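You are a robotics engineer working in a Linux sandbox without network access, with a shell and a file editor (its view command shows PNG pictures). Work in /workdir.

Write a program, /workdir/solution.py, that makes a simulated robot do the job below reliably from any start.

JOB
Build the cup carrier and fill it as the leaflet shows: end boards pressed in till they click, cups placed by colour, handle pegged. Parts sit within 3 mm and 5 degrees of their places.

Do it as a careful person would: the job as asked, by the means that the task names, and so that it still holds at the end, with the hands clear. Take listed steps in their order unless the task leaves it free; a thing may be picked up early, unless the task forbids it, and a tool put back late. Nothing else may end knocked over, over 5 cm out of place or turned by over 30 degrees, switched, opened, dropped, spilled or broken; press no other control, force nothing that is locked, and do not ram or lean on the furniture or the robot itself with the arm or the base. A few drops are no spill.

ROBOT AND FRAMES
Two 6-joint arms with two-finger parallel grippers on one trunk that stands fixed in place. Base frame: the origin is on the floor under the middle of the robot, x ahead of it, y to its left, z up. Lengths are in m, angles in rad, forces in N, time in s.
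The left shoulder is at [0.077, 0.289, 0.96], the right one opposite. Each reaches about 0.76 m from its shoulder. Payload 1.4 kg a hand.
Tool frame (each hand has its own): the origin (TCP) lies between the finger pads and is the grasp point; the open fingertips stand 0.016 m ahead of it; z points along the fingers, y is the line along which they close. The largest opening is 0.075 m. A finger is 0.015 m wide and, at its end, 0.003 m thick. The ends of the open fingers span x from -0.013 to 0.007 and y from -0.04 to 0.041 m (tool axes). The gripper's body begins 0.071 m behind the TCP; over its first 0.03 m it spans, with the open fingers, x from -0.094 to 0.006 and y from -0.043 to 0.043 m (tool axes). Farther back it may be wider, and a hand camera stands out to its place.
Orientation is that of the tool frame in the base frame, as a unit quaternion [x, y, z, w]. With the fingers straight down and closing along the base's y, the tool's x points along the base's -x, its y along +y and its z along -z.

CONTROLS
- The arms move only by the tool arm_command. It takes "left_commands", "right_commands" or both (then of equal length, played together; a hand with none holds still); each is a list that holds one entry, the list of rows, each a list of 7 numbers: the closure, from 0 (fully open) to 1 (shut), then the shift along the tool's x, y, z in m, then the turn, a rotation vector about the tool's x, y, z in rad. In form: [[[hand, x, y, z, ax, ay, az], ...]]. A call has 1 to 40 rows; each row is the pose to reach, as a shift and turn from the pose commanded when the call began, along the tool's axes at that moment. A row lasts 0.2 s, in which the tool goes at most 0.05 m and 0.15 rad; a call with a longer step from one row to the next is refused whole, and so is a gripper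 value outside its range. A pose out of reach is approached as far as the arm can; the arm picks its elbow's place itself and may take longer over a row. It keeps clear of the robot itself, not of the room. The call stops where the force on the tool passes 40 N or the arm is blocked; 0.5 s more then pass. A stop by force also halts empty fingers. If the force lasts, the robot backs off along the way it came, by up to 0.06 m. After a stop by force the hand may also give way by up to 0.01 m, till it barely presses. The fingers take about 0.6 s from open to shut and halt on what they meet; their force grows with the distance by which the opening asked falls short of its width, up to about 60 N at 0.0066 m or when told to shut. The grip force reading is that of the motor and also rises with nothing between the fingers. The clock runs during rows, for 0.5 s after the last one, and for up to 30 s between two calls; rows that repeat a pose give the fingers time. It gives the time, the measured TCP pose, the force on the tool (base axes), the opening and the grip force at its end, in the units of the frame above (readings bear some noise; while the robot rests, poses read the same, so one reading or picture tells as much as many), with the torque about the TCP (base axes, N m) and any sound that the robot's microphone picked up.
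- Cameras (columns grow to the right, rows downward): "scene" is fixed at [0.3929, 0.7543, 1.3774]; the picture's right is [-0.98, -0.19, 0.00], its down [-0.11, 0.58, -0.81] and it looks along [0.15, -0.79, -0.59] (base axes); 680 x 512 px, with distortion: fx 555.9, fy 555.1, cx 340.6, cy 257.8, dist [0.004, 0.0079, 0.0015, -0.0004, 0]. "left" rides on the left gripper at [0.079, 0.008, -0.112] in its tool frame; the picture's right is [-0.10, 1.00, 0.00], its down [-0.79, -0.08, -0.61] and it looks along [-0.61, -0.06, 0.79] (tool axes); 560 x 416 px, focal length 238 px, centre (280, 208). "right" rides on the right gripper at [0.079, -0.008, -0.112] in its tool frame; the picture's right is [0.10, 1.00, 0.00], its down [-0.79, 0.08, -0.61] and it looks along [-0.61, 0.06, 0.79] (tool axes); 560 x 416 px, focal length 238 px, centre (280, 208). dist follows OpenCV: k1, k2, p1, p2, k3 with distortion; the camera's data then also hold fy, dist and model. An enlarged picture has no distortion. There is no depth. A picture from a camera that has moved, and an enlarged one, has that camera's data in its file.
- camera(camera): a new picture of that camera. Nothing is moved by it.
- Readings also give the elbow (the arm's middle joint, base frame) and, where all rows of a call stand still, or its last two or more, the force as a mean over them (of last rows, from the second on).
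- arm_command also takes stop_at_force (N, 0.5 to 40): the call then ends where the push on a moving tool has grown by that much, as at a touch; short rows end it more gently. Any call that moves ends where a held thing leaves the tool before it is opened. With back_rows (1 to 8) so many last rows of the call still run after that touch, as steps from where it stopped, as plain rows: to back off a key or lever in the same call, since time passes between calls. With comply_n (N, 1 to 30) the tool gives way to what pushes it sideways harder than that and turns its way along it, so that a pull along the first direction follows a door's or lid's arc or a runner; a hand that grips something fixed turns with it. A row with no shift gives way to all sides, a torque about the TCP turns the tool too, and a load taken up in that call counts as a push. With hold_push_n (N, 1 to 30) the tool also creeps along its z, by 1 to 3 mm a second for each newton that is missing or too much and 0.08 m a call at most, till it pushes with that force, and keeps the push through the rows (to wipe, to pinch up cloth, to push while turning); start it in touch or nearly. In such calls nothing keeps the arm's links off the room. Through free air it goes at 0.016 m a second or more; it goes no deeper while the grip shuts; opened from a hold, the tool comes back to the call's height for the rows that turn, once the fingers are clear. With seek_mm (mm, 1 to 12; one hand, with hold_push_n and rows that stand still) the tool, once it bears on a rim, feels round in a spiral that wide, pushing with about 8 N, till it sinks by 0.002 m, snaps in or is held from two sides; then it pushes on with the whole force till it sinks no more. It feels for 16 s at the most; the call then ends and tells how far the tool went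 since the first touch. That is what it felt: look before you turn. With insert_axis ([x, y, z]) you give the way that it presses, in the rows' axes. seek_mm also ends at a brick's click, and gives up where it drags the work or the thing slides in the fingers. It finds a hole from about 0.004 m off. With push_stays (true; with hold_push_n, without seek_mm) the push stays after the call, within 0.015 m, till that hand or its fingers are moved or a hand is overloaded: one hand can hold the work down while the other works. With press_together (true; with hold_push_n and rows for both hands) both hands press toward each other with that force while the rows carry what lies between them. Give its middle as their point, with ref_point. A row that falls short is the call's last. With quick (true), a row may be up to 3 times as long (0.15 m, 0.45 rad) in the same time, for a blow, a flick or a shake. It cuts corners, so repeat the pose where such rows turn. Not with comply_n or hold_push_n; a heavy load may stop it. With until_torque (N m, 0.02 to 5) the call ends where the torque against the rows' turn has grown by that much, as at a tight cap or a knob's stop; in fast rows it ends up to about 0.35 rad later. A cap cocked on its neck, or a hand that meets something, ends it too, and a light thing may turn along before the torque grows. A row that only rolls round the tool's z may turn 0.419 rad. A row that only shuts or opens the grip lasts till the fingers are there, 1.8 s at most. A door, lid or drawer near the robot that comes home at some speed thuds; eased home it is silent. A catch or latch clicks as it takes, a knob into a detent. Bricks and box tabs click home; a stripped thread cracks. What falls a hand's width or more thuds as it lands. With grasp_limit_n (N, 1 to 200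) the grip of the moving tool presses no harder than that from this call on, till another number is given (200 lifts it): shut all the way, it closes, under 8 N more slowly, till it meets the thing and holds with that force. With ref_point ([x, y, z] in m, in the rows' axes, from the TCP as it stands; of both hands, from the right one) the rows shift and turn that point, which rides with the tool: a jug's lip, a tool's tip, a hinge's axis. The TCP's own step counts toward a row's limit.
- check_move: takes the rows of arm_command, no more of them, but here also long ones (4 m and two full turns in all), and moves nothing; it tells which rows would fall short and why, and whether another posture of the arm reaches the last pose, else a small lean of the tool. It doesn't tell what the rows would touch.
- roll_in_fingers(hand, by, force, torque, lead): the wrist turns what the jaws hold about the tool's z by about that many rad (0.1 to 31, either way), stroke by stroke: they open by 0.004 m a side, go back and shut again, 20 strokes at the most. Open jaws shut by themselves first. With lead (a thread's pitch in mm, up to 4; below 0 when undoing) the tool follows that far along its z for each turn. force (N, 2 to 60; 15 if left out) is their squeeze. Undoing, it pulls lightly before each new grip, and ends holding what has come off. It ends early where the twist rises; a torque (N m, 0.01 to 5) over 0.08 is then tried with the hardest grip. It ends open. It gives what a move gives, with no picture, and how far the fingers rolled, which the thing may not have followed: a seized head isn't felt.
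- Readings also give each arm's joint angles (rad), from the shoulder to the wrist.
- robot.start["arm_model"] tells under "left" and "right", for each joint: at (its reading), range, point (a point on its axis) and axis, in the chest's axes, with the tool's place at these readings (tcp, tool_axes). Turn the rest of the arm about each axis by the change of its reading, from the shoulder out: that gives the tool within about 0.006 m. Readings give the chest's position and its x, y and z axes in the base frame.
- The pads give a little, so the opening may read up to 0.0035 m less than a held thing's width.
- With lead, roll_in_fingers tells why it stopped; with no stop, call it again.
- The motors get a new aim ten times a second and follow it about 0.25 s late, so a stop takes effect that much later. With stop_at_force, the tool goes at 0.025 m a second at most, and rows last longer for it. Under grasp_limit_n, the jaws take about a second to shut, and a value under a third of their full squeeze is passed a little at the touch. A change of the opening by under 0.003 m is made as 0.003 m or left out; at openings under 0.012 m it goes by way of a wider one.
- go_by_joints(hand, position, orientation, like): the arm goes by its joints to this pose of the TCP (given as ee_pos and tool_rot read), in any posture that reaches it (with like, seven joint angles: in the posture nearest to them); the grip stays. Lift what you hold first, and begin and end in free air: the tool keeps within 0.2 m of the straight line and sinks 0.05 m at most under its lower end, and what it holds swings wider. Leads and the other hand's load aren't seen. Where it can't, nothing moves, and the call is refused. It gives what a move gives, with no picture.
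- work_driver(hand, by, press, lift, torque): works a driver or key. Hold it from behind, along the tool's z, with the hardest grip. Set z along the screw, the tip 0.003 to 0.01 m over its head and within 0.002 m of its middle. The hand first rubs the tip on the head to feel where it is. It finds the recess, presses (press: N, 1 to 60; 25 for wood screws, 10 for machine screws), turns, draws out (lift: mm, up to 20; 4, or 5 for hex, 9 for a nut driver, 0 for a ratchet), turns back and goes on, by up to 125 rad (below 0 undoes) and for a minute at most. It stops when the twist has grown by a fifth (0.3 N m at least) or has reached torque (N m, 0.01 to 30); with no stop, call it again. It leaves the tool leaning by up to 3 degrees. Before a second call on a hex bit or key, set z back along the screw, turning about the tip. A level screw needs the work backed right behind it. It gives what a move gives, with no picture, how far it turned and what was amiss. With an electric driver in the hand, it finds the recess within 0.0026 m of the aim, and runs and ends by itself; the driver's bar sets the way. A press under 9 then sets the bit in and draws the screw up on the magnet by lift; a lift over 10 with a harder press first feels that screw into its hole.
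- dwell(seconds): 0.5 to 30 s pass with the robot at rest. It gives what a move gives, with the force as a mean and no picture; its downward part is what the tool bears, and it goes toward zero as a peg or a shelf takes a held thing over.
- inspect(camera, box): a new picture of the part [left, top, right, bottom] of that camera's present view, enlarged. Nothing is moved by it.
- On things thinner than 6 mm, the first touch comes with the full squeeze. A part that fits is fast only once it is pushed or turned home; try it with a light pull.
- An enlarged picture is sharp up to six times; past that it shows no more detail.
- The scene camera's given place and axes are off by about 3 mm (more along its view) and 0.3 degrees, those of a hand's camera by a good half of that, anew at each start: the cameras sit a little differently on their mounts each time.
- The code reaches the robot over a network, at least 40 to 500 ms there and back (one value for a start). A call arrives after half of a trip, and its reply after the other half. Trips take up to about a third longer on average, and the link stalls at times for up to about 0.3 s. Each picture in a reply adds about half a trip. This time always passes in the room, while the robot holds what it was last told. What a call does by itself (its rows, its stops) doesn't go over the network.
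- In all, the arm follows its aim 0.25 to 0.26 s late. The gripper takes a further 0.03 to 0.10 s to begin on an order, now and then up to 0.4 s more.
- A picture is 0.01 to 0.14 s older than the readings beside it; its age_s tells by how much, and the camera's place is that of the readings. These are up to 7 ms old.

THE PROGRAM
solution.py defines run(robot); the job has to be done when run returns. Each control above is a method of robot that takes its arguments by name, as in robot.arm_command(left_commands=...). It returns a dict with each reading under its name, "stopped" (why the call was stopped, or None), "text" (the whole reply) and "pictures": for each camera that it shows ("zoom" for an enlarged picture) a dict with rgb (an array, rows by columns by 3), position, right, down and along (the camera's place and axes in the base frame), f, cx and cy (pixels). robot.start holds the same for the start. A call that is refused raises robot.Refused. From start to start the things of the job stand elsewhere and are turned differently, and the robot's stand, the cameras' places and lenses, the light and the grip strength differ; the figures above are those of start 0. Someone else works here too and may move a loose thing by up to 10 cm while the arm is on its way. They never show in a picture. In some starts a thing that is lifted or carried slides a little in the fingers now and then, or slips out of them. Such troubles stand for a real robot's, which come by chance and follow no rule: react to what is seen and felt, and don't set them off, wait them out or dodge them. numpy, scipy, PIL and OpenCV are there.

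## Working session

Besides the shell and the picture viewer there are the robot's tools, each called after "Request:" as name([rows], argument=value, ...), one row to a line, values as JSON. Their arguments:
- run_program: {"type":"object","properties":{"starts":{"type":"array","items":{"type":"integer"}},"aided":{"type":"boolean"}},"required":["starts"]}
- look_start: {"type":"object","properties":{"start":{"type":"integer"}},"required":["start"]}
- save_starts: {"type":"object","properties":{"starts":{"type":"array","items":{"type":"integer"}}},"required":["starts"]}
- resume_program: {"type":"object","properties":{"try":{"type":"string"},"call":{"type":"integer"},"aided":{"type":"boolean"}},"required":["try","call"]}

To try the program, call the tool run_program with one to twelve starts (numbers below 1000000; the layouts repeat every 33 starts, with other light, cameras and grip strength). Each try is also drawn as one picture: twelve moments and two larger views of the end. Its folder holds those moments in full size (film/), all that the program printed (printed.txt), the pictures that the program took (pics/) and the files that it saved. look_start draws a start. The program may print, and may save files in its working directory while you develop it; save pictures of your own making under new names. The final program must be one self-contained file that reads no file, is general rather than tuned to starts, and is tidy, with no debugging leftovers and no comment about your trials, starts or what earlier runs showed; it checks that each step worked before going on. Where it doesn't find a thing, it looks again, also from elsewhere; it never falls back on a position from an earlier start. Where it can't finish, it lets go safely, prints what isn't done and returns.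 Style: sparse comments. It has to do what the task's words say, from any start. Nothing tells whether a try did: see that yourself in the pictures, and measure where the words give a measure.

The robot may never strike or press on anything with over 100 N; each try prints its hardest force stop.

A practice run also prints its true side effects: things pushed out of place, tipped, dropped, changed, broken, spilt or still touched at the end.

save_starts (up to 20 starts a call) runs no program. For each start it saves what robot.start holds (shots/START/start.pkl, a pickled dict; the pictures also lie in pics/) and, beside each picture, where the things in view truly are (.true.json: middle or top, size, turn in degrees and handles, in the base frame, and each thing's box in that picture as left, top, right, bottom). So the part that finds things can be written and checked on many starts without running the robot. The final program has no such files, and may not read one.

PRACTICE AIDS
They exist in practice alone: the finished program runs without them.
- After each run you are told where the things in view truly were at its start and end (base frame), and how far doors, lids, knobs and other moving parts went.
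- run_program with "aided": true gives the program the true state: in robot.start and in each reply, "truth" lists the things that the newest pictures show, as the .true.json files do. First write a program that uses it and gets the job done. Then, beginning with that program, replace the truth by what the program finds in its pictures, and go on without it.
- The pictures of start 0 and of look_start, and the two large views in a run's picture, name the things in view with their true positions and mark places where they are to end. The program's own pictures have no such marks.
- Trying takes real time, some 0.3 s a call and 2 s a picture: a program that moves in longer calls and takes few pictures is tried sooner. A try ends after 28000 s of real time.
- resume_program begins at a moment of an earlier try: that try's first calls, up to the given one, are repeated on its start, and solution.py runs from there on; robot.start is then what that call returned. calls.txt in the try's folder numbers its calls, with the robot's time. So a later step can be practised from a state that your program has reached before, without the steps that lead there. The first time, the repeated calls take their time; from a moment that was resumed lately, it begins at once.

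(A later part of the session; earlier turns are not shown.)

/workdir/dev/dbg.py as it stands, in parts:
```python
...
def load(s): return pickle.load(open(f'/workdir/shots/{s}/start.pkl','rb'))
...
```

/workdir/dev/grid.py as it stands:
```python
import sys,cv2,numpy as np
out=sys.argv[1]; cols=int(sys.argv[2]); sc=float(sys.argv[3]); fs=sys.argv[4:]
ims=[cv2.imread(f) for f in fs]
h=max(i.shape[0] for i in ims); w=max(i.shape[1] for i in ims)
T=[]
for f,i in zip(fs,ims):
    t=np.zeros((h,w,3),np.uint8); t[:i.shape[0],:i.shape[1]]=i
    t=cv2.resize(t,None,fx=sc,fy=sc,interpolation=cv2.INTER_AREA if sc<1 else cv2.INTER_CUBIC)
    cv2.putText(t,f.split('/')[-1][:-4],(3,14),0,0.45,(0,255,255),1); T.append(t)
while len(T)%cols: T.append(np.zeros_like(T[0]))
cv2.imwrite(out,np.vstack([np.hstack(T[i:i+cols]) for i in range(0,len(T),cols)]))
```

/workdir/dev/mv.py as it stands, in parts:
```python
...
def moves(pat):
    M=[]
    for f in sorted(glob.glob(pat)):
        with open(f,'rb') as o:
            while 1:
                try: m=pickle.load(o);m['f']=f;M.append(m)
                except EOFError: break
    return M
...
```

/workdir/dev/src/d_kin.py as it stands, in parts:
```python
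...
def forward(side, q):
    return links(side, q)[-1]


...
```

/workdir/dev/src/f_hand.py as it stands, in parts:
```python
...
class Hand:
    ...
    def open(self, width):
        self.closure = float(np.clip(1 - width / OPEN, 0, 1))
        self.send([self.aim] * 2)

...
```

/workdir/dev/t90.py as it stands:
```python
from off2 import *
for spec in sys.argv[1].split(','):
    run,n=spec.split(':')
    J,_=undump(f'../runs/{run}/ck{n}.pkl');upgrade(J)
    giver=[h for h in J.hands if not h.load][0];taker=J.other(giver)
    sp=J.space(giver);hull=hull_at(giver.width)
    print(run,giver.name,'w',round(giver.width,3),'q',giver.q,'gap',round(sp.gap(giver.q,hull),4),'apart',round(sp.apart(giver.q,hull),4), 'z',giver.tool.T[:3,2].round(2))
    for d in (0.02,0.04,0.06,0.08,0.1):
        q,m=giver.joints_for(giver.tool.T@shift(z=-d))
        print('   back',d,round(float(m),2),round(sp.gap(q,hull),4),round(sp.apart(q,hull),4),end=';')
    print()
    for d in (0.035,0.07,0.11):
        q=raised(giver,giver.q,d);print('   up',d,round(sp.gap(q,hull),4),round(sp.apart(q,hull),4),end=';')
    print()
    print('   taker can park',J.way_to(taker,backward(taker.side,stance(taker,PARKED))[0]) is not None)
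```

```bash
cd /workdir/dev; export OMP_NUM_THREADS=1; python t90.py 032_start67:0096,032_start74:0085,032_start68:0195,032_start72:0276,032_start75:0411,032_start76:0371,032_start77:0127
```

```text
032_start67 right w 0.063 q [ 0.9708  0.1266  2.6174 -0.7453  1.4516 -1.7125] gap 0.0024 apart 0.0024 z [ 0.4   0.8  -0.45]
   back 0.02 0.31 0.011 0.011;   back 0.04 0.3 0.0197 0.0197;   back 0.06 0.28 0.03 0.03;   back 0.08 0.25 0.03 0.03;   back 0.1 0.22 0.03 0.03;
   up 0.035 -0.014 -0.014;   up 0.07 -0.0076 -0.0076;   up 0.11 0.0084 0.0084;
   taker can park True
032_start74 right w 0.063 q [ 1.1365  0.215   2.5141 -0.6888  2.1613 -1.7032] gap -0.005 apart -0.005 z [ 0.81  0.39 -0.43]
   back 0.02 0.38 0.0054 0.0054;   back 0.04 0.41 0.0155 0.0155;   back 0.06 0.42 0.0289 0.0289;   back 0.08 0.4 0.03 0.03;   back 0.1 0.39 0.03 0.03;
   up 0.035 -0.0225 -0.0225;   up 0.07 -0.0224 -0.0224;   up 0.11 -0.0094 -0.0094;
   taker can park True
032_start68 left w 0.063 q [ 1.0639 -0.1235  2.454  -0.2082  1.4966 -1.6571] gap -0.006 apart -0.006 z [ 0.34 -0.72 -0.6 ]
   back 0.02 0.38 -0.001 -0.001;   back 0.04 0.38 0.0031 0.0031;   back 0.06 0.37 0.0114 0.0114;   back 0.08 0.37 0.0248 0.0248;   back 0.1 0.36 0.03 0.03;
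   up 0.035 -0.0202 -0.0202;   up 0.07 -0.0197 -0.0197;   up 0.11 0.0039 0.0039;
   taker can park True
032_start72 left w 0.055 q [ 0.9615 -0.0112  2.6307 -0.589   1.2664 -1.6551] gap 0.0261 apart 0.0261 z [ 0.2  -0.89 -0.4 ]
   back 0.02 0.38 0.03 0.03;   back 0.04 0.34 0.03 0.03;   back 0.06 0.31 0.03 0.03;   back 0.08 0.28 0.03 0.03;   back 0.1 0.27 0.03 0.03;
   up 0.035 0.0044 0.0044;   up 0.07 0.0033 0.0033;   up 0.11 0.0206 0.0206;
   taker can park True
032_start75 right w 0.021 q [ 0.7027  0.1769  2.4321 -1.0089  1.5449 -0.7125] gap 0.0045 apart 0.0208 z [ 0.75  0.66 -0.02]
   back 0.02 0.5 0.0238 0.0295;   back 0.04 0.46 0.03 0.03;   back 0.06 0.39 0.03 0.03;   back 0.08 0.31 0.03 0.03;   back 0.1 0.24 0.0193 0.03;
   up 0.035 -0.0039 -0.0039;   up 0.07 -0.0191 -0.0191;   up 0.11 -0.02 -0.02;
   taker can park True
032_start76 right w 0.021 q [ 0.7103  0.145   2.4583 -1.0277  1.5961 -0.5995] gap 0.0044 apart 0.0218 z [ 0.76  0.65 -0.01]
   back 0.02 0.5 0.0222 0.03;   back 0.04 0.44 0.03 0.03;   back 0.06 0.36 0.03 0.03;   back 0.08 0.29 0.03 0.03;   back 0.1 0.22 0.0176 0.03;
   up 0.035 -0.0027 -0.0027;   up 0.07 -0.0181 -0.0181;   up 0.11 -0.0207 -0.0207;
   taker can park True
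032_start77 left w 0.063 q [ 1.4665  0.2037  1.9937  0.4866  2.4582 -1.2855] gap 0.0091 apart 0.0161 z [ 0.82 -0.18 -0.55]
   back 0.02 0.61 -0.0035 0.0223;   back 0.04 0.59 -0.0127 0.0265;   back 0.06 0.58 -0.0124 0.03;   back 0.08 0.57 -0.0118 0.03;   back 0.1 0.47 -0.0112 0.03;
   up 0.035 0.0029 0.0029;   up 0.07 0.0084 0.0088;   up 0.11 0.0084 0.03;
   taker can park True
```

```bash
cd /workdir/dev; echo "== 66"; tail -28 ../runs/032_start66/log.txt | cut -c1-200; echo "== 69"; grep -v "look \[\|travel\|checkpoint\|seen\| in \[\|down \[\|pressed\|watch\|again \[" ../runs/032_start69/log.txt | cut -c1-260 | tail -30; echo "== 70";  grep "rake\|UPSET\|again handle" ../runs/032_start70/log.txt | cut -c1-260 | tail -30
```

```text
== 66
211 454s checkpoint
211 454s rake inf None
211 454s drag 9.1 9.1 None
211 454s PLAN cross slat left True 5.2 [-35.5   0.   43.5   0.  175.    0. ] 0.01298121726216218 0.013071128499185711 [0.6482 0.814  1.4604 0.8404 1.6336 0.7251]
212 466s travel left [0, 2, 1]
215 476s look [1.4] [0.83] 25 [-0.6 -0.1  2.5 -1.3  0.   0.1] [1.24, 1.26] 0.87 [0.87]
217 478s look [2.1] [0.84] 44 [ 0.1  0.3 -0.5 -0.2 -0.2 -0. ] [1.26, 1.26] 0.86 [0.86]
218 480s at [ 1.1  0.5 -0.1 -0.   0.3 -0.1]
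219 482s shut 0.007 [ 1.  -0.5 -0.1  0.1  0.2 -0.1]
222 488s INJECT cross slat -1
222 488s UPSET the cross slat was let go
222 488s checkpoint
226 493s again cross slat 1 0.43 [0.544  0.2619 0.751 ]
226 493s travel left [0, 1, 0]
228 497s again cross slat 2 0.46 [0.5447 0.2625 0.751 ]
228 497s travel left [0, 1, 0]
230 502s again cross slat 3 0.5 [0.5446 0.2633 0.751 ]
230 502s fallen [35.  34.7 34.2 33.8 33.6 33.3 33.1 32.7 32.3 32. ]
230 502s combed 0.83 [534.3 253.9 756.6 -56.2 -13.5  25.1]
230 502s travel left [0, 1, 0]
233 514s again cross slat 4 0.57 [0.5218 0.2796 0.751 ]
233 514s travel left [0, 1, 0]
236 520s again cross slat 5 0.69 [0.5322 0.2858 0.751 ]
236 520s rake inf None
236 520s SALVAGE cross slat inf None
236 520s travel left [0, 1, 0]
237 546s travel right [0, 1, 0]
238 550s end 898 148
== 69
67 133s shut 0.0053 [-2.5 -1.4  0.4  0.5 -0.4  0.2]
68 135s handover 4.2 [-10.1   0.   37.2   0.  138.    0. ] [ 0.7333 -0.2034  1.8475  1.0482  1.6704 -1.4138] [ 0.9675 -0.0961  2.5331 -0.6414  1.5606 -0.5139]
82 168s at [-1.7  0.5  1.1  0.1 -0.3  0.2]
83 170s shut 0.0051 [-2.1 -0.4  1.3  0.2 -0.2  0.1]
88 184s PLAN long slat right True 2.7 [-10.1   0.   37.2   0.  138.    0. ] None 0.013095583785327231 [ 0.4361  0.7537  1.804  -0.0615  1.7433  0.1154]
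97 206s      shaken [-3.  -1.  -2.3  0.   0.4 -0. ] [-1.4  0.1  0.8]
107 215s SITS long slat 0.0006510387019269761
107 215s rake inf None
107 215s drag 20.1 15.9 (array([527.5, -45.4, 730. ,  -0. ,  -0. ,  10.5]), array([460. , -40. , 730. ,  -0. ,  -0. , -49.5]), 'long slat', 'right')
115 236s at [-1.6  1.1 -1.7  0.  -0.3 -0.2]
116 238s shut 0.0052 [-1.4  0.8 -1.3 -0.  -0.2 -0.2]
118 252s dragged [-5.5  2.6  4.5 -0.6 -1.5 -0.3] [ 2.5 -0.3  0. ]
119 254s dragged [-0.9  0.6  2.8 -0.3 -1.4  0.8] [ 2.5 -0.8  1.6]
124 259s rake 34.9 (array([ 712.8, -199.3,  738. ,   -0. ,    0. ,   98.8]), array([ 700.2, -203. ,  738. ,   -0. ,   -0. ,  -66.2]), 'right', array([ 0.2832,  1.4171,  0.7863,  0.1455,  1.163 , -1.6205]))
133 284s again handle bar 1 0.81 [ 0.7087 -0.2025  0.738 ]
133 284s rake 34.1 (array([ 708.7, -202.5,  738. ,   -0. ,    0. ,  101.2]), array([ 696.3, -206.7,  738. ,   -0. ,   -0. ,  -63.8]), 'right', array([ 0.2522,  1.3683,  0.8026,  0.2816,  1.167 , -1.6896]))
141 300s again handle bar 1 0.85 [ 0.704 -0.204  0.738]
141 300s rake 33.9 (array([ 704. , -204. ,  738. ,   -0. ,    0. ,  103.2]), array([ 691.8, -208.6,  738. ,   -0. ,   -0. ,  -61.8]), 'right', array([ 0.3216,  1.3439,  0.8223,  0.2187,  1.4031, -1.0972]))
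149 318s again handle bar 1 0.16 [ 0.8767 -0.0616  0.738 ]
151 328s again handle bar 2 0.86 [ 0.7002 -0.2029  0.738 ]
151 328s rake 33.2 (array([ 700.2, -202.9,  738. ,   -0. ,   -0. ,  105.4]), array([ 688.1, -208. ,  738. ,    0. ,   -0. ,  -59.6]), 'right', array([ 0.2831,  1.3228,  0.8609,  0.2665,  1.185 , -1.3156]))
160 353s again handle bar 1 0.03 [ 0.8553 -0.059   0.738 ]
163 363s again handle bar 2 0.86 [ 0.6955 -0.203   0.738 ]
163 363s rake 32.8 (array([ 695.5, -203. ,  738. ,   -0. ,   -0. ,  107.7]), array([ 683.7, -208.6,  738. ,    0. ,   -0. ,  -57.3]), 'right', array([ 0.2957,  1.3212,  0.8078,  0.4049,  1.2251, -1.3398]))
172 388s again handle bar 1 0.53 [ 0.6428 -0.0949  0.738 ]
175 399s again handle bar 2 0.87 [ 0.6879 -0.2057  0.738 ]
175 399s rake 19.6 (array([ 687.9, -205.7,  738. ,   -0. ,    0. ,  111.7]), array([ 668.3, -219.8,  738. ,   -0. ,   -0. ,  -40.3]), 'right', array([ 0.273 ,  1.3047,  0.8079,  0.3699,  1.3812, -0.2767]))
183 421s again handle bar 1 0.84 [ 0.6664 -0.2222  0.738 ]
183 421s rake 17.8 (array([ 666.4, -222.2,  738. ,   -0. ,    0. ,  124. ]), array([ 645.9, -251.5,  738. ,   -0. ,   -0. ,  -14. ]), 'right', array([0.2898, 1.1501, 1.0503, 0.5498, 1.8329, 1.2769]))
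184 430s end 630 91
== 70
40 72s rake 17.4 (array([ 656. , -349.6,  738. ,   -0. ,   -0. ,   68.6]), array([ 644.5, -343.3,  738. ,    0. ,   -0. ,   53.6]), 'right', array([-0.3538,  1.2129,  0.9352,  0.4565,  0.9931, -0.7771]))
49 96s again handle bar 1 0.78 [ 0.6433 -0.3459  0.738 ]
49 96s rake 18.5 (array([ 643.3, -345.9,  738. ,    0. ,   -0. ,   62.9]), array([ 625.1, -330. ,  738. ,    0. ,   -0. ,   34.9]), 'right', array([-0.3334,  1.1565,  1.015 ,  0.5171,  1.0725, -0.8107]))
57 112s again handle bar 1 0.77 [ 0.6213 -0.329   0.738 ]
114 220s UPSET the long slat was let go
145 296s UPSET the long slat slid in the fingers
255 460s UPSET the cross slat was let go
300 570s UPSET the cross slat slid in the fingers
313 591s UPSET the handle bar is not where it was
314 591s again handle bar 1 0.0 [ 0.6228 -0.3276  0.738 ]
316 595s again handle bar 2 0.28 [ 0.4694 -0.1631  0.738 ]
318 600s again handle bar 3 0.0 [ 0.6228 -0.3276  0.738 ]
321 611s again handle bar 4 0.6 [ 0.6227 -0.3291  0.738 ]
323 618s again handle bar 5 0.59 [ 0.6236 -0.3278  0.738 ]
326 625s UPSET the handle bar is not where it was
330 640s again handle bar 1 0.0 [ 0.6236 -0.3278  0.738 ]
332 643s again handle bar 2 0.0 [ 0.6236 -0.3278  0.738 ]
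334 648s again handle bar 3 0.0 [ 0.6236 -0.3278  0.738 ]
337 657s again handle bar 4 0.61 [ 0.6238 -0.3273  0.738 ]
340 664s UPSET the handle bar is not where it was
343 671s again handle bar 1 0.0 [ 0.6238 -0.3273  0.738 ]
345 674s again handle bar 2 0.0 [ 0.6238 -0.3273  0.738 ]
347 679s again handle bar 3 0.0 [ 0.6238 -0.3273  0.738 ]
350 689s again handle bar 4 0.62 [ 0.6241 -0.3277  0.738 ]
353 695s UPSET the handle bar is not where it was
356 702s again handle bar 1 0.0 [ 0.6241 -0.3277  0.738 ]
358 705s again handle bar 2 0.0 [ 0.6241 -0.3277  0.738 ]
360 710s again handle bar 3 0.0 [ 0.6241 -0.3277  0.738 ]
363 720s again handle bar 4 0.62 [ 0.5604 -0.4058  0.738 ]
470 900s UPSET the end board was let go
```

```bash
cd /workdir/dev; cat src/e_find.py src/h_stock.py
```

```text
# ---------------------------------------------------------------- finding things on the table

CELL = 2 * MM
ANYWHERE = np.array([[0.1, -0.76], [1.0, 0.76]])
LOOSE, STRAY = spread(3, 0, 0, 2), spread(3, 3, 2, 2)


def lattice(bounds):
    return np.stack(np.meshgrid(*(np.arange(lo, hi, CELL) for lo, hi in bounds.T), indexing='ij'), -1)


def overhead(views, hues, spots, z, known):
    """A map of the level z: 1 where the views show one of the hues, -1 where they show another, 0 where unseen."""
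    total, weight = np.zeros((2,) + spots.shape[:2], np.float32)
    for view in views:
        T = inv(view.eye.world())
        P = (spots @ T[:3, :2].T + (T[:3, 2] * z + T[:3, 3])).astype(np.float32)
        uv = view.pixels(P).astype(np.float32)
        free = 1 - view.cover(known).astype(np.float32)
        score = (2 * np.max([hue_score(view.tone(0.7), hue) for hue in hues], 0) - 1) * free
        w = (P[..., 2] > 0.05) * (0.4 / norm(P, axis=-1)) ** 3
        total += w * cv2.remap(score.astype(np.float32), uv, None, cv2.INTER_LINEAR)
        weight += w * cv2.remap(free, uv, None, cv2.INTER_LINEAR)
    return total / (weight + 0.02)


def table_bounds(views):
    spots = lattice(ANYWHERE)
    cloth = ndimage.binary_opening(overhead(views, ['cloth'], spots, TABLE, []) > 0.3, np.ones((7, 7)))
    labels, count = ndimage.label(cloth)
    if not count:
        raise Failed('the table is not in sight')
    sizes = np.bincount(labels.ravel())[1:]
    return np.percentile(spots[np.isin(labels, 1 + np.flatnonzero(sizes > 0.3 * sizes.max()))], [0.2, 99.8], axis=0)


def footprint(root, nodes):
    quads = np.vstack([apply(inv(root.world()) @ n.world(), n.shape.quads) for n in nodes])[..., 1::-1] / CELL
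    half = int(norm(quads, axis=-1).max()) + 7
    inner = np.zeros((2 * half + 1,) * 2, np.uint8)
    for quad in np.round((quads + half) * 16).astype(np.int32):
        cv2.fillConvexPoly(inner, quad, 1, shift=4)
    inner = ndimage.binary_fill_holes(inner)
    away = ndimage.distance_transform_edt(~inner)
    ring = (away > 1) & (away < 5.5)
    return (inner / inner.sum() - 0.7 * ring / ring.sum()).astype(np.float32), half


def likely_places(views, root, nodes, known, bounds, level, period):
    """Poses on the table at which the nodes' footprint stands out, best first."""
    template, half = footprint(root, nodes)
    spots = lattice(bounds + [[-half * CELL], [half * CELL]])
    hues = {n.shape.hue for n in nodes}
    seen = overhead(views, hues, spots, TABLE + level,
                    [n for n in known if n.shape.hue in hues or corners(n)[:, 2].max() > TABLE + level])
    best, yaws = np.full((2,) + seen.shape, -1, np.float32)
    for yaw in np.arange(0, period + 1e-6, min(2.5 / half, 0.26)):
        M = cv2.getRotationMatrix2D((half, half), yaw / DEG, 1)
        score = cv2.filter2D(seen, -1, cv2.warpAffine(template, M, template.shape))
        yaws[score > best] = yaw
        best = np.maximum(best, score)
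    best[((spots < bounds[0]) | (spots > bounds[1])).any(-1)] = -1
    while best.max() > 0.35:
        k = np.unravel_index(best.argmax(), best.shape)
        yield flat(*spots[k], yaws[k])
        best[norm(spots - spots[k], axis=-1) < 0.014] = -1


def evidence(views, nodes, hiders, fit):
    """From 0 to 1: how well edges and hues bear the nodes out; blur takes some of the hue from a small thing."""
    areas, hues = np.transpose([v.shows(n, hiders) for v in views for n in nodes])
    share, count = fit.support(nodes)
    gain = 1.2 + 7 / math.sqrt(areas.max() + 50)
    return share * min(1, gain * hues.sum() / (areas.sum() + 1e-6)) * count / (count + 2)


def weigh(views, root, nodes, known, play):
    """Fits nodes that ride on `root` to the views that show them best, and tells the evidence for them."""
    hiders = known + nodes
    chosen = sorted(views, key=lambda v: -v.shows(nodes[len(nodes) // 2], hiders)[0])[:4]
    eyes = {v.eye: v.eye.T for v in chosen if len(chosen) > 1}
    fit = Fit(chosen, nodes, hiders, {root: play, **dict.fromkeys(eyes, spread(1.5, 1.5, 0.4, 0.4))})
    worth = evidence(chosen, nodes, hiders, fit)
    settle(eyes)
    taken = any(n.shape is k.shape and norm(n.middle() - k.middle()) < 0.9 * min(n.shape.hi - n.shape.lo)
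                for n in nodes for k in known)
    return 0.0 if taken else worth


def search(views, root, nodes, known, bounds, level, period, play=spread(8, 0, 0, 5), count=5):
    """Puts `root` where the views show its nodes best, and tells the evidence for that."""
    best = 0.0, root.T
    for place in itertools.islice(likely_places(views, root, nodes, known, bounds, level, period), count):
        for yaw in (0, math.pi)[:1 + (period > math.pi)]:
            root.T = place @ turn(z=yaw)
            best = max(best, (weigh(views, root, nodes, known, play), root.T), key=first)
    root.T = best[1]
    return best[0]


class Relief:
    """The height of the things at each spot of the table."""

    def __init__(self, things):
        X, self.tops = np.vstack([n.dots() for n in things]), np.full((300, 400), TABLE)
        np.maximum.at(self.tops, self.cells(X), X[:, 2])

    def cells(self, X):
        cells = ((X[..., :2] - ANYWHERE[0]) / 0.004).astype(int).clip(0, np.subtract(self.tops.shape, 1))
        return cells[..., 0], cells[..., 1]

    def under(self, X):
        """How much air there is under each point."""
        return X[..., 2] - self.tops[self.cells(X)]


class Traces:
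    """The patches of a hue and the edges in a view that the known things don't account for."""

    def __init__(self, view, hue, known, bounds):
        self.view, self.from_world = view, inv(view.eye.world())
        P = apply(self.from_world, np.vstack([n.dots() for n in known]))
        P = P[view.inside(view.pixels(P)) & (P[:, 2] > 0.02)]
        depth, fresh = np.ones((2, *view.rgb.shape[:2]), np.float32)
        np.minimum.at(depth, tuple(np.round(view.pixels(P)).astype(int).T[::-1]), P[:, 2])
        depth = cv2.erode(depth, np.ones((5, 5))) * (1 - view.cover([]))
        for line in (Outline(view, n, known, 2) for n in known):
            fresh[tuple(np.round(line.locate()).astype(int).T[::-1])] = 0
        down, right = np.gradient(view.tone(0.7), axis=(0, 1))
        edges = ((right + 1j * down) ** 2).mean(2)
        strength, own = abs(edges) ** 0.5, hue_score(view.tone(0.7), hue)
        spots = view.on_level(np.indices(view.size).T, TABLE)[..., :2]
        plain = ((spots > bounds[0] + 0.006) & (spots < bounds[1] - 0.006)).all(-1)
        plain = plain * (1 - view.cover([n for n in known if n.shape is LEAFLET]))
        edges *= (ramp(strength - ndimage.gaussian_filter(strength, 2.5), 0.002, 0.025) / (abs(edges) + 1e-9)
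                  * cv2.erode(fresh, np.ones((4, 4))) * own.clip(0.3) * plain)
        area = own * (1 + plain * (1 - view.cover([n for n in known if n.shape.hue == hue]))) - 1
        self.depth, self.maps = depth, np.dstack([area, edges.real, edges.imag])

    def blur(self, sigma):
        maps = cv2.GaussianBlur(self.maps.astype(np.float32), (0, 0), sigma) * np.float32([1, sigma + 1, sigma + 1])
        self.blurred = np.dstack([maps, self.depth])

    def score(self, poses, marks):
        """How much of the traces a part would account for at each pose; marks are (point, two normals, way)."""
        T = (self.from_world @ poses).astype(np.float32)
        P, n1, n2, way = (np.einsum('pij,kj->pki', T[:, :3, :3], m, optimize=True) for m in marks)
        P += T[:, None, :3, 3]
        uv, z = self.view.pixels(P), np.maximum(P[..., 2], 0.1)
        area, cos, sin, depth = np.moveaxis(sample(self.blurred, uv), -1, 0)
        front = np.maximum(-np.minimum((n1 * P).sum(-1), (n2 * P).sum(-1)), 0)
        u, v = np.moveaxis(way[..., :2] - way[..., 2:] * P[..., :2] / z[..., None], -1, 0)
        along = (cos * (v * v - u * u) - 2 * sin * u * v) / (np.hypot(u, v) + 1e-9)
        worth = np.where(marks[3].any(1), (front > 0) * along, area * front / z) / z
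        return (worth * (self.view.inside(uv) & (z < depth + 0.01))).sum(1)


def marks_on(shape, random, count=120):
    """Sample points on the faces and on the sharp edges of a shape, weighted by what they stand for."""
    k = random.choice(len(shape.dots), count)
    faces = shape.dots[k], *[shape.facing[k] * len(shape.dots) * (3.5 * MM) ** 2 / count] * 2, 0 * shape.dots[k]
    length = norm(shape.b - shape.a, axis=1) * shape.sharp
    k = random.choice(len(length), count, p=length / length.sum())
    way = (shape.b - shape.a)[k]
    edges = (shape.a[k] + way * random.random((count, 1)), shape.n1[k], shape.n2[k],
             unit(way) * length.sum() * EDGE_WORTH / count)
    return np.concatenate([faces, edges], 1).astype(np.float32)


EDGE_WORTH = 5 * MM


def jolted(poses, centre, shifts, turns):
    moves = np.tile(np.eye(4), (len(poses), 1, 1))
    moves[:, :3, :3] = Rotation.from_rotvec(turns).as_matrix()
    moves[:, :3, 3] = centre + shifts - moves[:, :3, :3] @ centre
    return poses @ moves


def fallen_poses(views, part, known, bounds, count=8000):
    """Poses in which a part may have come to rest, best first: many guesses, each of which climbs by itself."""
    shape, random = part.shape, np.random.default_rng(len(views))
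    traces, marks = [Traces(view, shape.hue, known, bounds) for view in views], marks_on(shape, random)
    relief = Relief([n for n in known if n.shape is not LEAFLET])

    def judge(poses):
        X = np.einsum('pij,kj->pki', poses[:, :3, :3], marks[0], optimize=True) + poses[:, None, :3, 3]
        poses[:, 2, 3] -= np.minimum(X[..., 2].min(1) - TABLE, np.maximum(relief.under(X).min(1), 0))
        return sum(t.score(poses, marks) for t in traces)

    poses = np.tile(part.world(), (count, 1, 1))
    level = Rotation.from_euler('yxz', np.c_[random.integers(4, size=(count, 2)) * math.pi / 2, random.uniform(0, 7, count)])
    poses[::2, :3, :3] = level.as_matrix()[::2]
    poses[:, :3, 3] = part.middle() - poses[:, :3, :3] @ shape.centre
    wildness = random.random((count, 1)) ** 2
    poses[:, :3, 3] += random.normal(size=(count, 3)) * (0.1 * wildness + 0.01 * EZ)
    poses = jolted(poses, shape.centre, 0, random.normal(size=(count, 3)) * wildness * random.random((count, 1)))
    for sigma, keep, rounds in ((4, 800, 16), (2.5, 250, 40), (1.3, 80, 80)):
        for t in traces:
            t.blur(sigma)
        worth = judge(poses)
        poses, worth = poses[np.argsort(-worth)[:keep]], -np.sort(-worth)[:keep]
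        for _ in range(rounds):
            d = random.normal(size=(keep, 6)) * (random.random((keep, 6)) < 0.4) * sigma * 7 ** random.random((keep, 1)) * MM
            turns = d[:, 3:] / (shape.radius ** 2 - ((shape.hi - shape.lo) / 2) ** 2) ** 0.5
            turns[:, 0] += math.pi / 2 * random.integers(4, size=keep) * (random.random(keep) < 0.1)
            trial = jolted(poses, shape.centre, d[:, :3], turns)
            gain = judge(trial) - worth
            poses[gain > 0], worth = trial[gain > 0], worth + np.maximum(gain, 0)
    spy('fallen', (-np.sort(-worth)[:50:5] * 1e3).round(1))  #DBG
    while worth.max() > 0:
        best = poses[worth.argmax()]
        yield best
        worth[norm(apply(inv(best), poses[:, :3, :3] @ shape.centre + poses[:, :3, 3]) - shape.centre, axis=1) < 0.005] = 0


def comb(views, part, known, bounds):
    """Looks for a part that may lie anyhow near where it was; tells the evidence for the pose that it gives it."""
    best, foot, centre = (0.0, part.world()), part.parent, part.shape.centre
    candidates = list(itertools.islice(fallen_poses([v for v in views if v.zoom == 1], part, known, bounds), 4))
    part.T, foot.play = np.eye(4), STRAY
    for T, roll in itertools.product(candidates, range(0, 360, 90 if part.shape is BAR else 180)):
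        foot.T = T @ pose(centre) @ turn(x=roll * DEG) @ pose(-centre)
        best = max(best, (weigh(views, foot, [part], known, 2 * STRAY), foot.T), key=first)
    foot.T = best[1]
    up = foot.T[2, :3]
    if abs(up).max() > 0.996 and part.shape.hue == 'wood' and corners(part)[:, 2].min() < TABLE + 4 * MM:
        part.T = pose(r=foot.T[:3, :3]) @ pose(r=np.cross(np.round(up), up))
        part.T[2, 3] = -corners(part, part.T)[:, 2].min()
        foot.T, foot.play = flat(*foot.T[:2, 3], 0), LOOSE
    return best[0]
# ---------------------------------------------------------------- what is on the table

SEEN = 0.45
IN_RACK = np.array([2 * MM, 0.5 * MM, 0, 1.5 * DEG, 0, 0.4 * DEG])

# The ways in which a thing may rest: its pose over its foot, the level that shows best (mm), its period in yaw.
RESTS = {BASE: [(shift(), 14, 180)], BAR: [(shift(z=8 * MM), 12, 180)], STAND: [(shift(), 29, 180)],
         PEG: [(shift(z=6.8 * MM) @ turn(y=math.pi / 2), 7, 360), (shift(z=30 * MM), 48, 0)],
         CROSS: [(shift(), 30, 180)], **{shape: [(shift(), 66, 0)] for shape in CUPS.values()}}


def loose(name, shape, T=None):
    return Node(name, shape, RESTS.get(shape, [[None]])[0][0], Node('foot', T=T, play=LOOSE))


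def seated(T, parent, play):
    node = Node('seat', T=T, parent=parent, play=play)
    node.seat = T
    return node


def hunt(views, node, known, bounds):
    """Looks for a loose thing; tells the evidence for the place that it gives it."""
    found = []
    for node.T, level, period in RESTS[node.shape]:
        worth = search(views, node.parent, [node], known, bounds, level * MM, period * DEG, spread(8, 0, 0, 8))
        found.append((worth, node.T, node.parent.T))
    worth, node.T, node.parent.T = max(found, key=first)
    return worth


def find_leaflet(views, leaflet, known, bounds):
    best = 0, None
    spots = lattice(bounds)
    white = overhead(views, ['white'], spots, TABLE + 5 * MM, known)
    cloth = np.maximum(overhead(views, ['cloth'], spots, TABLE, known), 0)
    for yaw in np.arange(-40, 41, 1.5):
        strip = np.zeros((231, 231), np.float32)
        strip[116:126, 10:221] = 1 / 2110
        strip = cv2.warpAffine(strip, cv2.getRotationMatrix2D((115, 115), yaw, 1), strip.shape)
        score = cv2.filter2D(white, -1, strip) + cv2.filter2D(cloth, -1, strip[::-1, ::-1].copy())
        k = np.unravel_index(score.argmax(), score.shape)
        best = max(best, (score[k], flat(*spots[k], yaw * DEG)), key=first)
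    if best[0] > 0:
        leaflet.parent.T = best[1]
        Fit(views, [leaflet], known, {leaflet.parent: spread(10, 0, 0, 3)})
    return best[0]


class Stock:
    """The things of the job, as the survey's pictures show them."""

    def __init__(self, views, base):
        self.bounds, self.base = table_bounds(views), base
        self.rack = loose('rack', RACK)
        names = ['long slat'] * 3 + ['cross slat'] * 2 + ['end board'] * 2
        self.plates = [Node(name, shape, parent=seated(shift(0, (k - 3) * 36 * MM, 6 * MM), self.rack.parent, IN_RACK))
                       for k, (name, shape) in enumerate(zip(names, [LONG] * 3 + [CROSS] * 2 + [END] * 2))]
        self.cups = [loose(hue + ' cup', CUPS[hue]) for hue in ('green', 'blue', 'white') for _ in range(2)]
        self.bar, self.stand = loose('handle bar', BAR), loose('peg block', STAND)
        self.leaflet, self.pegs = loose('leaflet', LEAFLET), [loose('peg', PEG) for _ in range(2)]
        self.things, self.all = [base], [base]
        self.enter(search(views, self.rack.parent, self.plates, self.things, self.bounds, 0.04, 2 * math.pi),
                   self.rack, *self.plates)
        self.enter(find_leaflet(views, self.leaflet, self.things, self.bounds), self.leaflet)
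        for node in [*self.cups, self.bar, self.stand, *self.pegs]:
            self.enter(hunt(views, node, self.things, self.bounds), node)

    def enter(self, worth, *nodes):
        spy(nodes[0].name, round(worth, 2), nodes[0].middle())  #DBG
        self.all += nodes
        self.things += nodes if worth > SEEN else ()
```

```bash
cd /workdir/dev; R=../runs/032_start70; python grid.py v/a.png 3 0.8 $R/look0313.jpg $R/look0314.jpg $R/look0321.jpg $R/look0323.jpg $R/look0326.jpg $R/look0363.jpg; sed -n '/^30[5-9] /,/^326 /p' $R/log.txt | cut -c1-200; grep -n "^36[0-9]" $R/log.txt | cut -c1-200
```

```text
291:360 710s again handle bar 3 0.0 [ 0.6241 -0.3277  0.738 ]
292:360 710s fallen [3.7 2.9 2.9 2.8 2.8 2.8 2.8 2.8 2.8 2.7]
293:360 710s combed 0.37 [ 631.8 -315.1  747.8  -39.3  -20.6   48.5]
294:360 710s travel right [0, 1, 0]
295:363 720s again handle bar 4 0.62 [ 0.5604 -0.4058  0.738 ]
296:363 720s PLAN cross slat right True 3.8 [ 30.3   0.   38.2   0.  162.    0. ] 0.01720066765073069 0.011242150386993964 [0.625  0.8512 1.3883 0.6168 1.7133 0.5055]
297:364 722s travel right [0, 1, 0]
298:366 726s look [1.1] [0.79] 1 [-0.7 -0.4  0.7 -0.  -0.1  0.1] [1.17, 1.17] 0.77 [0.77]
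299:368 728s look [1.9] [0.81] 1 [-0.3  0.1 -1.2  0.   0.1  0. ] [1.19, 1.19] 0.77 [0.77]
```

View /workdir/dev/v/a.png

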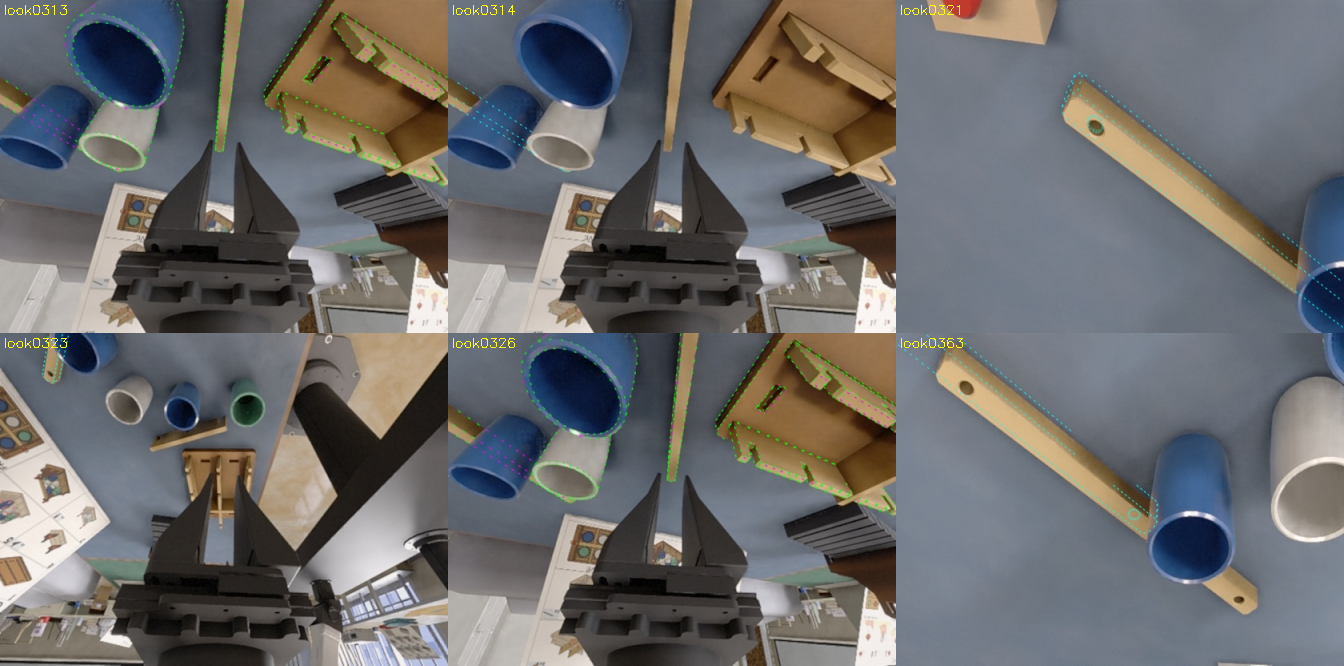

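```bash
cd /workdir/dev; export OMP_NUM_THREADS=1; cat > t91.py <<'E'
from off2 import *
run,a,b=sys.argv[1],int(sys.argv[2]),int(sys.argv[3])
f=open(f'../runs/{run}/moves.pkl','rb')
while True:
    try: m=pickle.load(f)
    except EOFError: break
    if a<=m['n']<=b:
        F=lambda q:forward(m['side'],q)[:3,3]*1e3
        print(m['n'],'from',F(m['q0']).round(0),'goal',F(m['goal']).round(0),'miss',(F(m['q'])-F(m['goal'])).round(1),'F',m['force'],m['free'])
E
python t91.py 032_start69 125 150; R=../runs/032_start69; sed -n '/^124 /,/^141 /p' $R/log.txt | cut -c1-160; python grid.py v/a.png 3 0.8 $R/look0128.jpg $R/look0133.jpg $R/look0136.jpg ../runs/032_start66/look0230.jpg ../runs/032_start66/look0233.jpg ../runs/032_start66/look0236.jpg
```

```text
127 from [401. -91. 821.] goal [715. -83. 779.] miss [-2.4  0.8 -3.1] F [-2.  -0.2  2.3] True
129 from [712. -82. 776.] goal [715. -85. 760.] miss [-0.1  0.3  0.5] F [-0.6  0.4  0.5] True
130 from [715. -85. 760.] goal [715. -85. 738.] miss [-0.8  0.6 -0.2] F [-2.2 -0.8  2.1] True
131 from [715. -85. 737.] goal [683. -87. 783.] miss [ 1.8 -1.7  0.6] F [ 1.7  0.  -1.3] False
135 from [683. -89. 781.] goal [ 707. -108.  784.] miss [3.3 0.2 2.9] F [-4.1 -0.2  0.6] True
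137 from [ 710. -108.  787.] goal [ 709. -108.  762.] miss [0.8 0.5 3.2] F [-1.   0.5  1.1] True
138 from [ 709. -107.  765.] goal [ 708. -107.  740.] miss [-2.8  0.1 -4.8] F [-2.6 -0.6  1.1] True
139 from [ 706. -107.  735.] goal [ 682. -109.  785.] miss [ 0.4 -1.3 -0.1] F [ 3.3  1.7 -1.1] False
143 from [ 680. -112.  783.] goal [ 696. -100.  785.] miss [-0.3 -1.8 -0.4] F [ 0.7  1.  -0.5] True
145 from [ 696. -102.  785.] goal [698. -95. 763.] miss [-0.4 -1.5 -0.9] F [-3.6 -0.2  1.1] True
146 from [698. -96. 762.] goal [698. -95. 741.] miss [-0.8  0.3 -0.5] F [-2.5 -0.9  0.8] True
147 from [698. -94. 740.] goal [669. -98. 786.] miss [ 1.  -1.4 -2.5] F [ 2.2  0.9 -0.7] False
150 from [ 668. -100.  782.] goal [ 400. -120. 1000.] miss [ 1.3 -0.4  0.2] F [ 0.9 -0.4  0.1] True
124 259s look [1.7] [0.83] 3 [-1.6 -0.3 -2.8 -0.4 -0.2  0.2] [1.17, 1.17] 0.68 [0.68]
124 259s checkpoint
124 259s rake 34.9 (array([ 712.8, -199.3,  738. ,   -0. ,    0. ,   98.8]), array([ 700.2, -203. ,  738. ,   -0. ,   -0. ,  -66.2]), 'right', array([ 0.2832,  
125 264s travel right [0, 1, 0]
128 275s look [1.8] [0.89] 3 [-0.1  2.6  2.4 -0.1 -0.1  0.2] [1.34, 1.34] 0.89 [0.89]
133 284s again handle bar 1 0.81 [ 0.7087 -0.2025  0.738 ]
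133 284s checkpoint
133 284s rake 34.1 (array([ 708.7, -202.5,  738. ,   -0. ,    0. ,  101.2]), array([ 696.3, -206.7,  738. ,   -0. ,   -0. ,  -63.8]), 'right', array([ 0.2522,  
134 289s travel right [0, 1, 0]
136 291s look [1.8] [0.89] 0 [-0.1  1.1  0.3  0.  -0.   0. ] [1.34, 1.34] 0.89 [0.89]
141 300s again handle bar 1 0.85 [ 0.704 -0.204  0.738]
```

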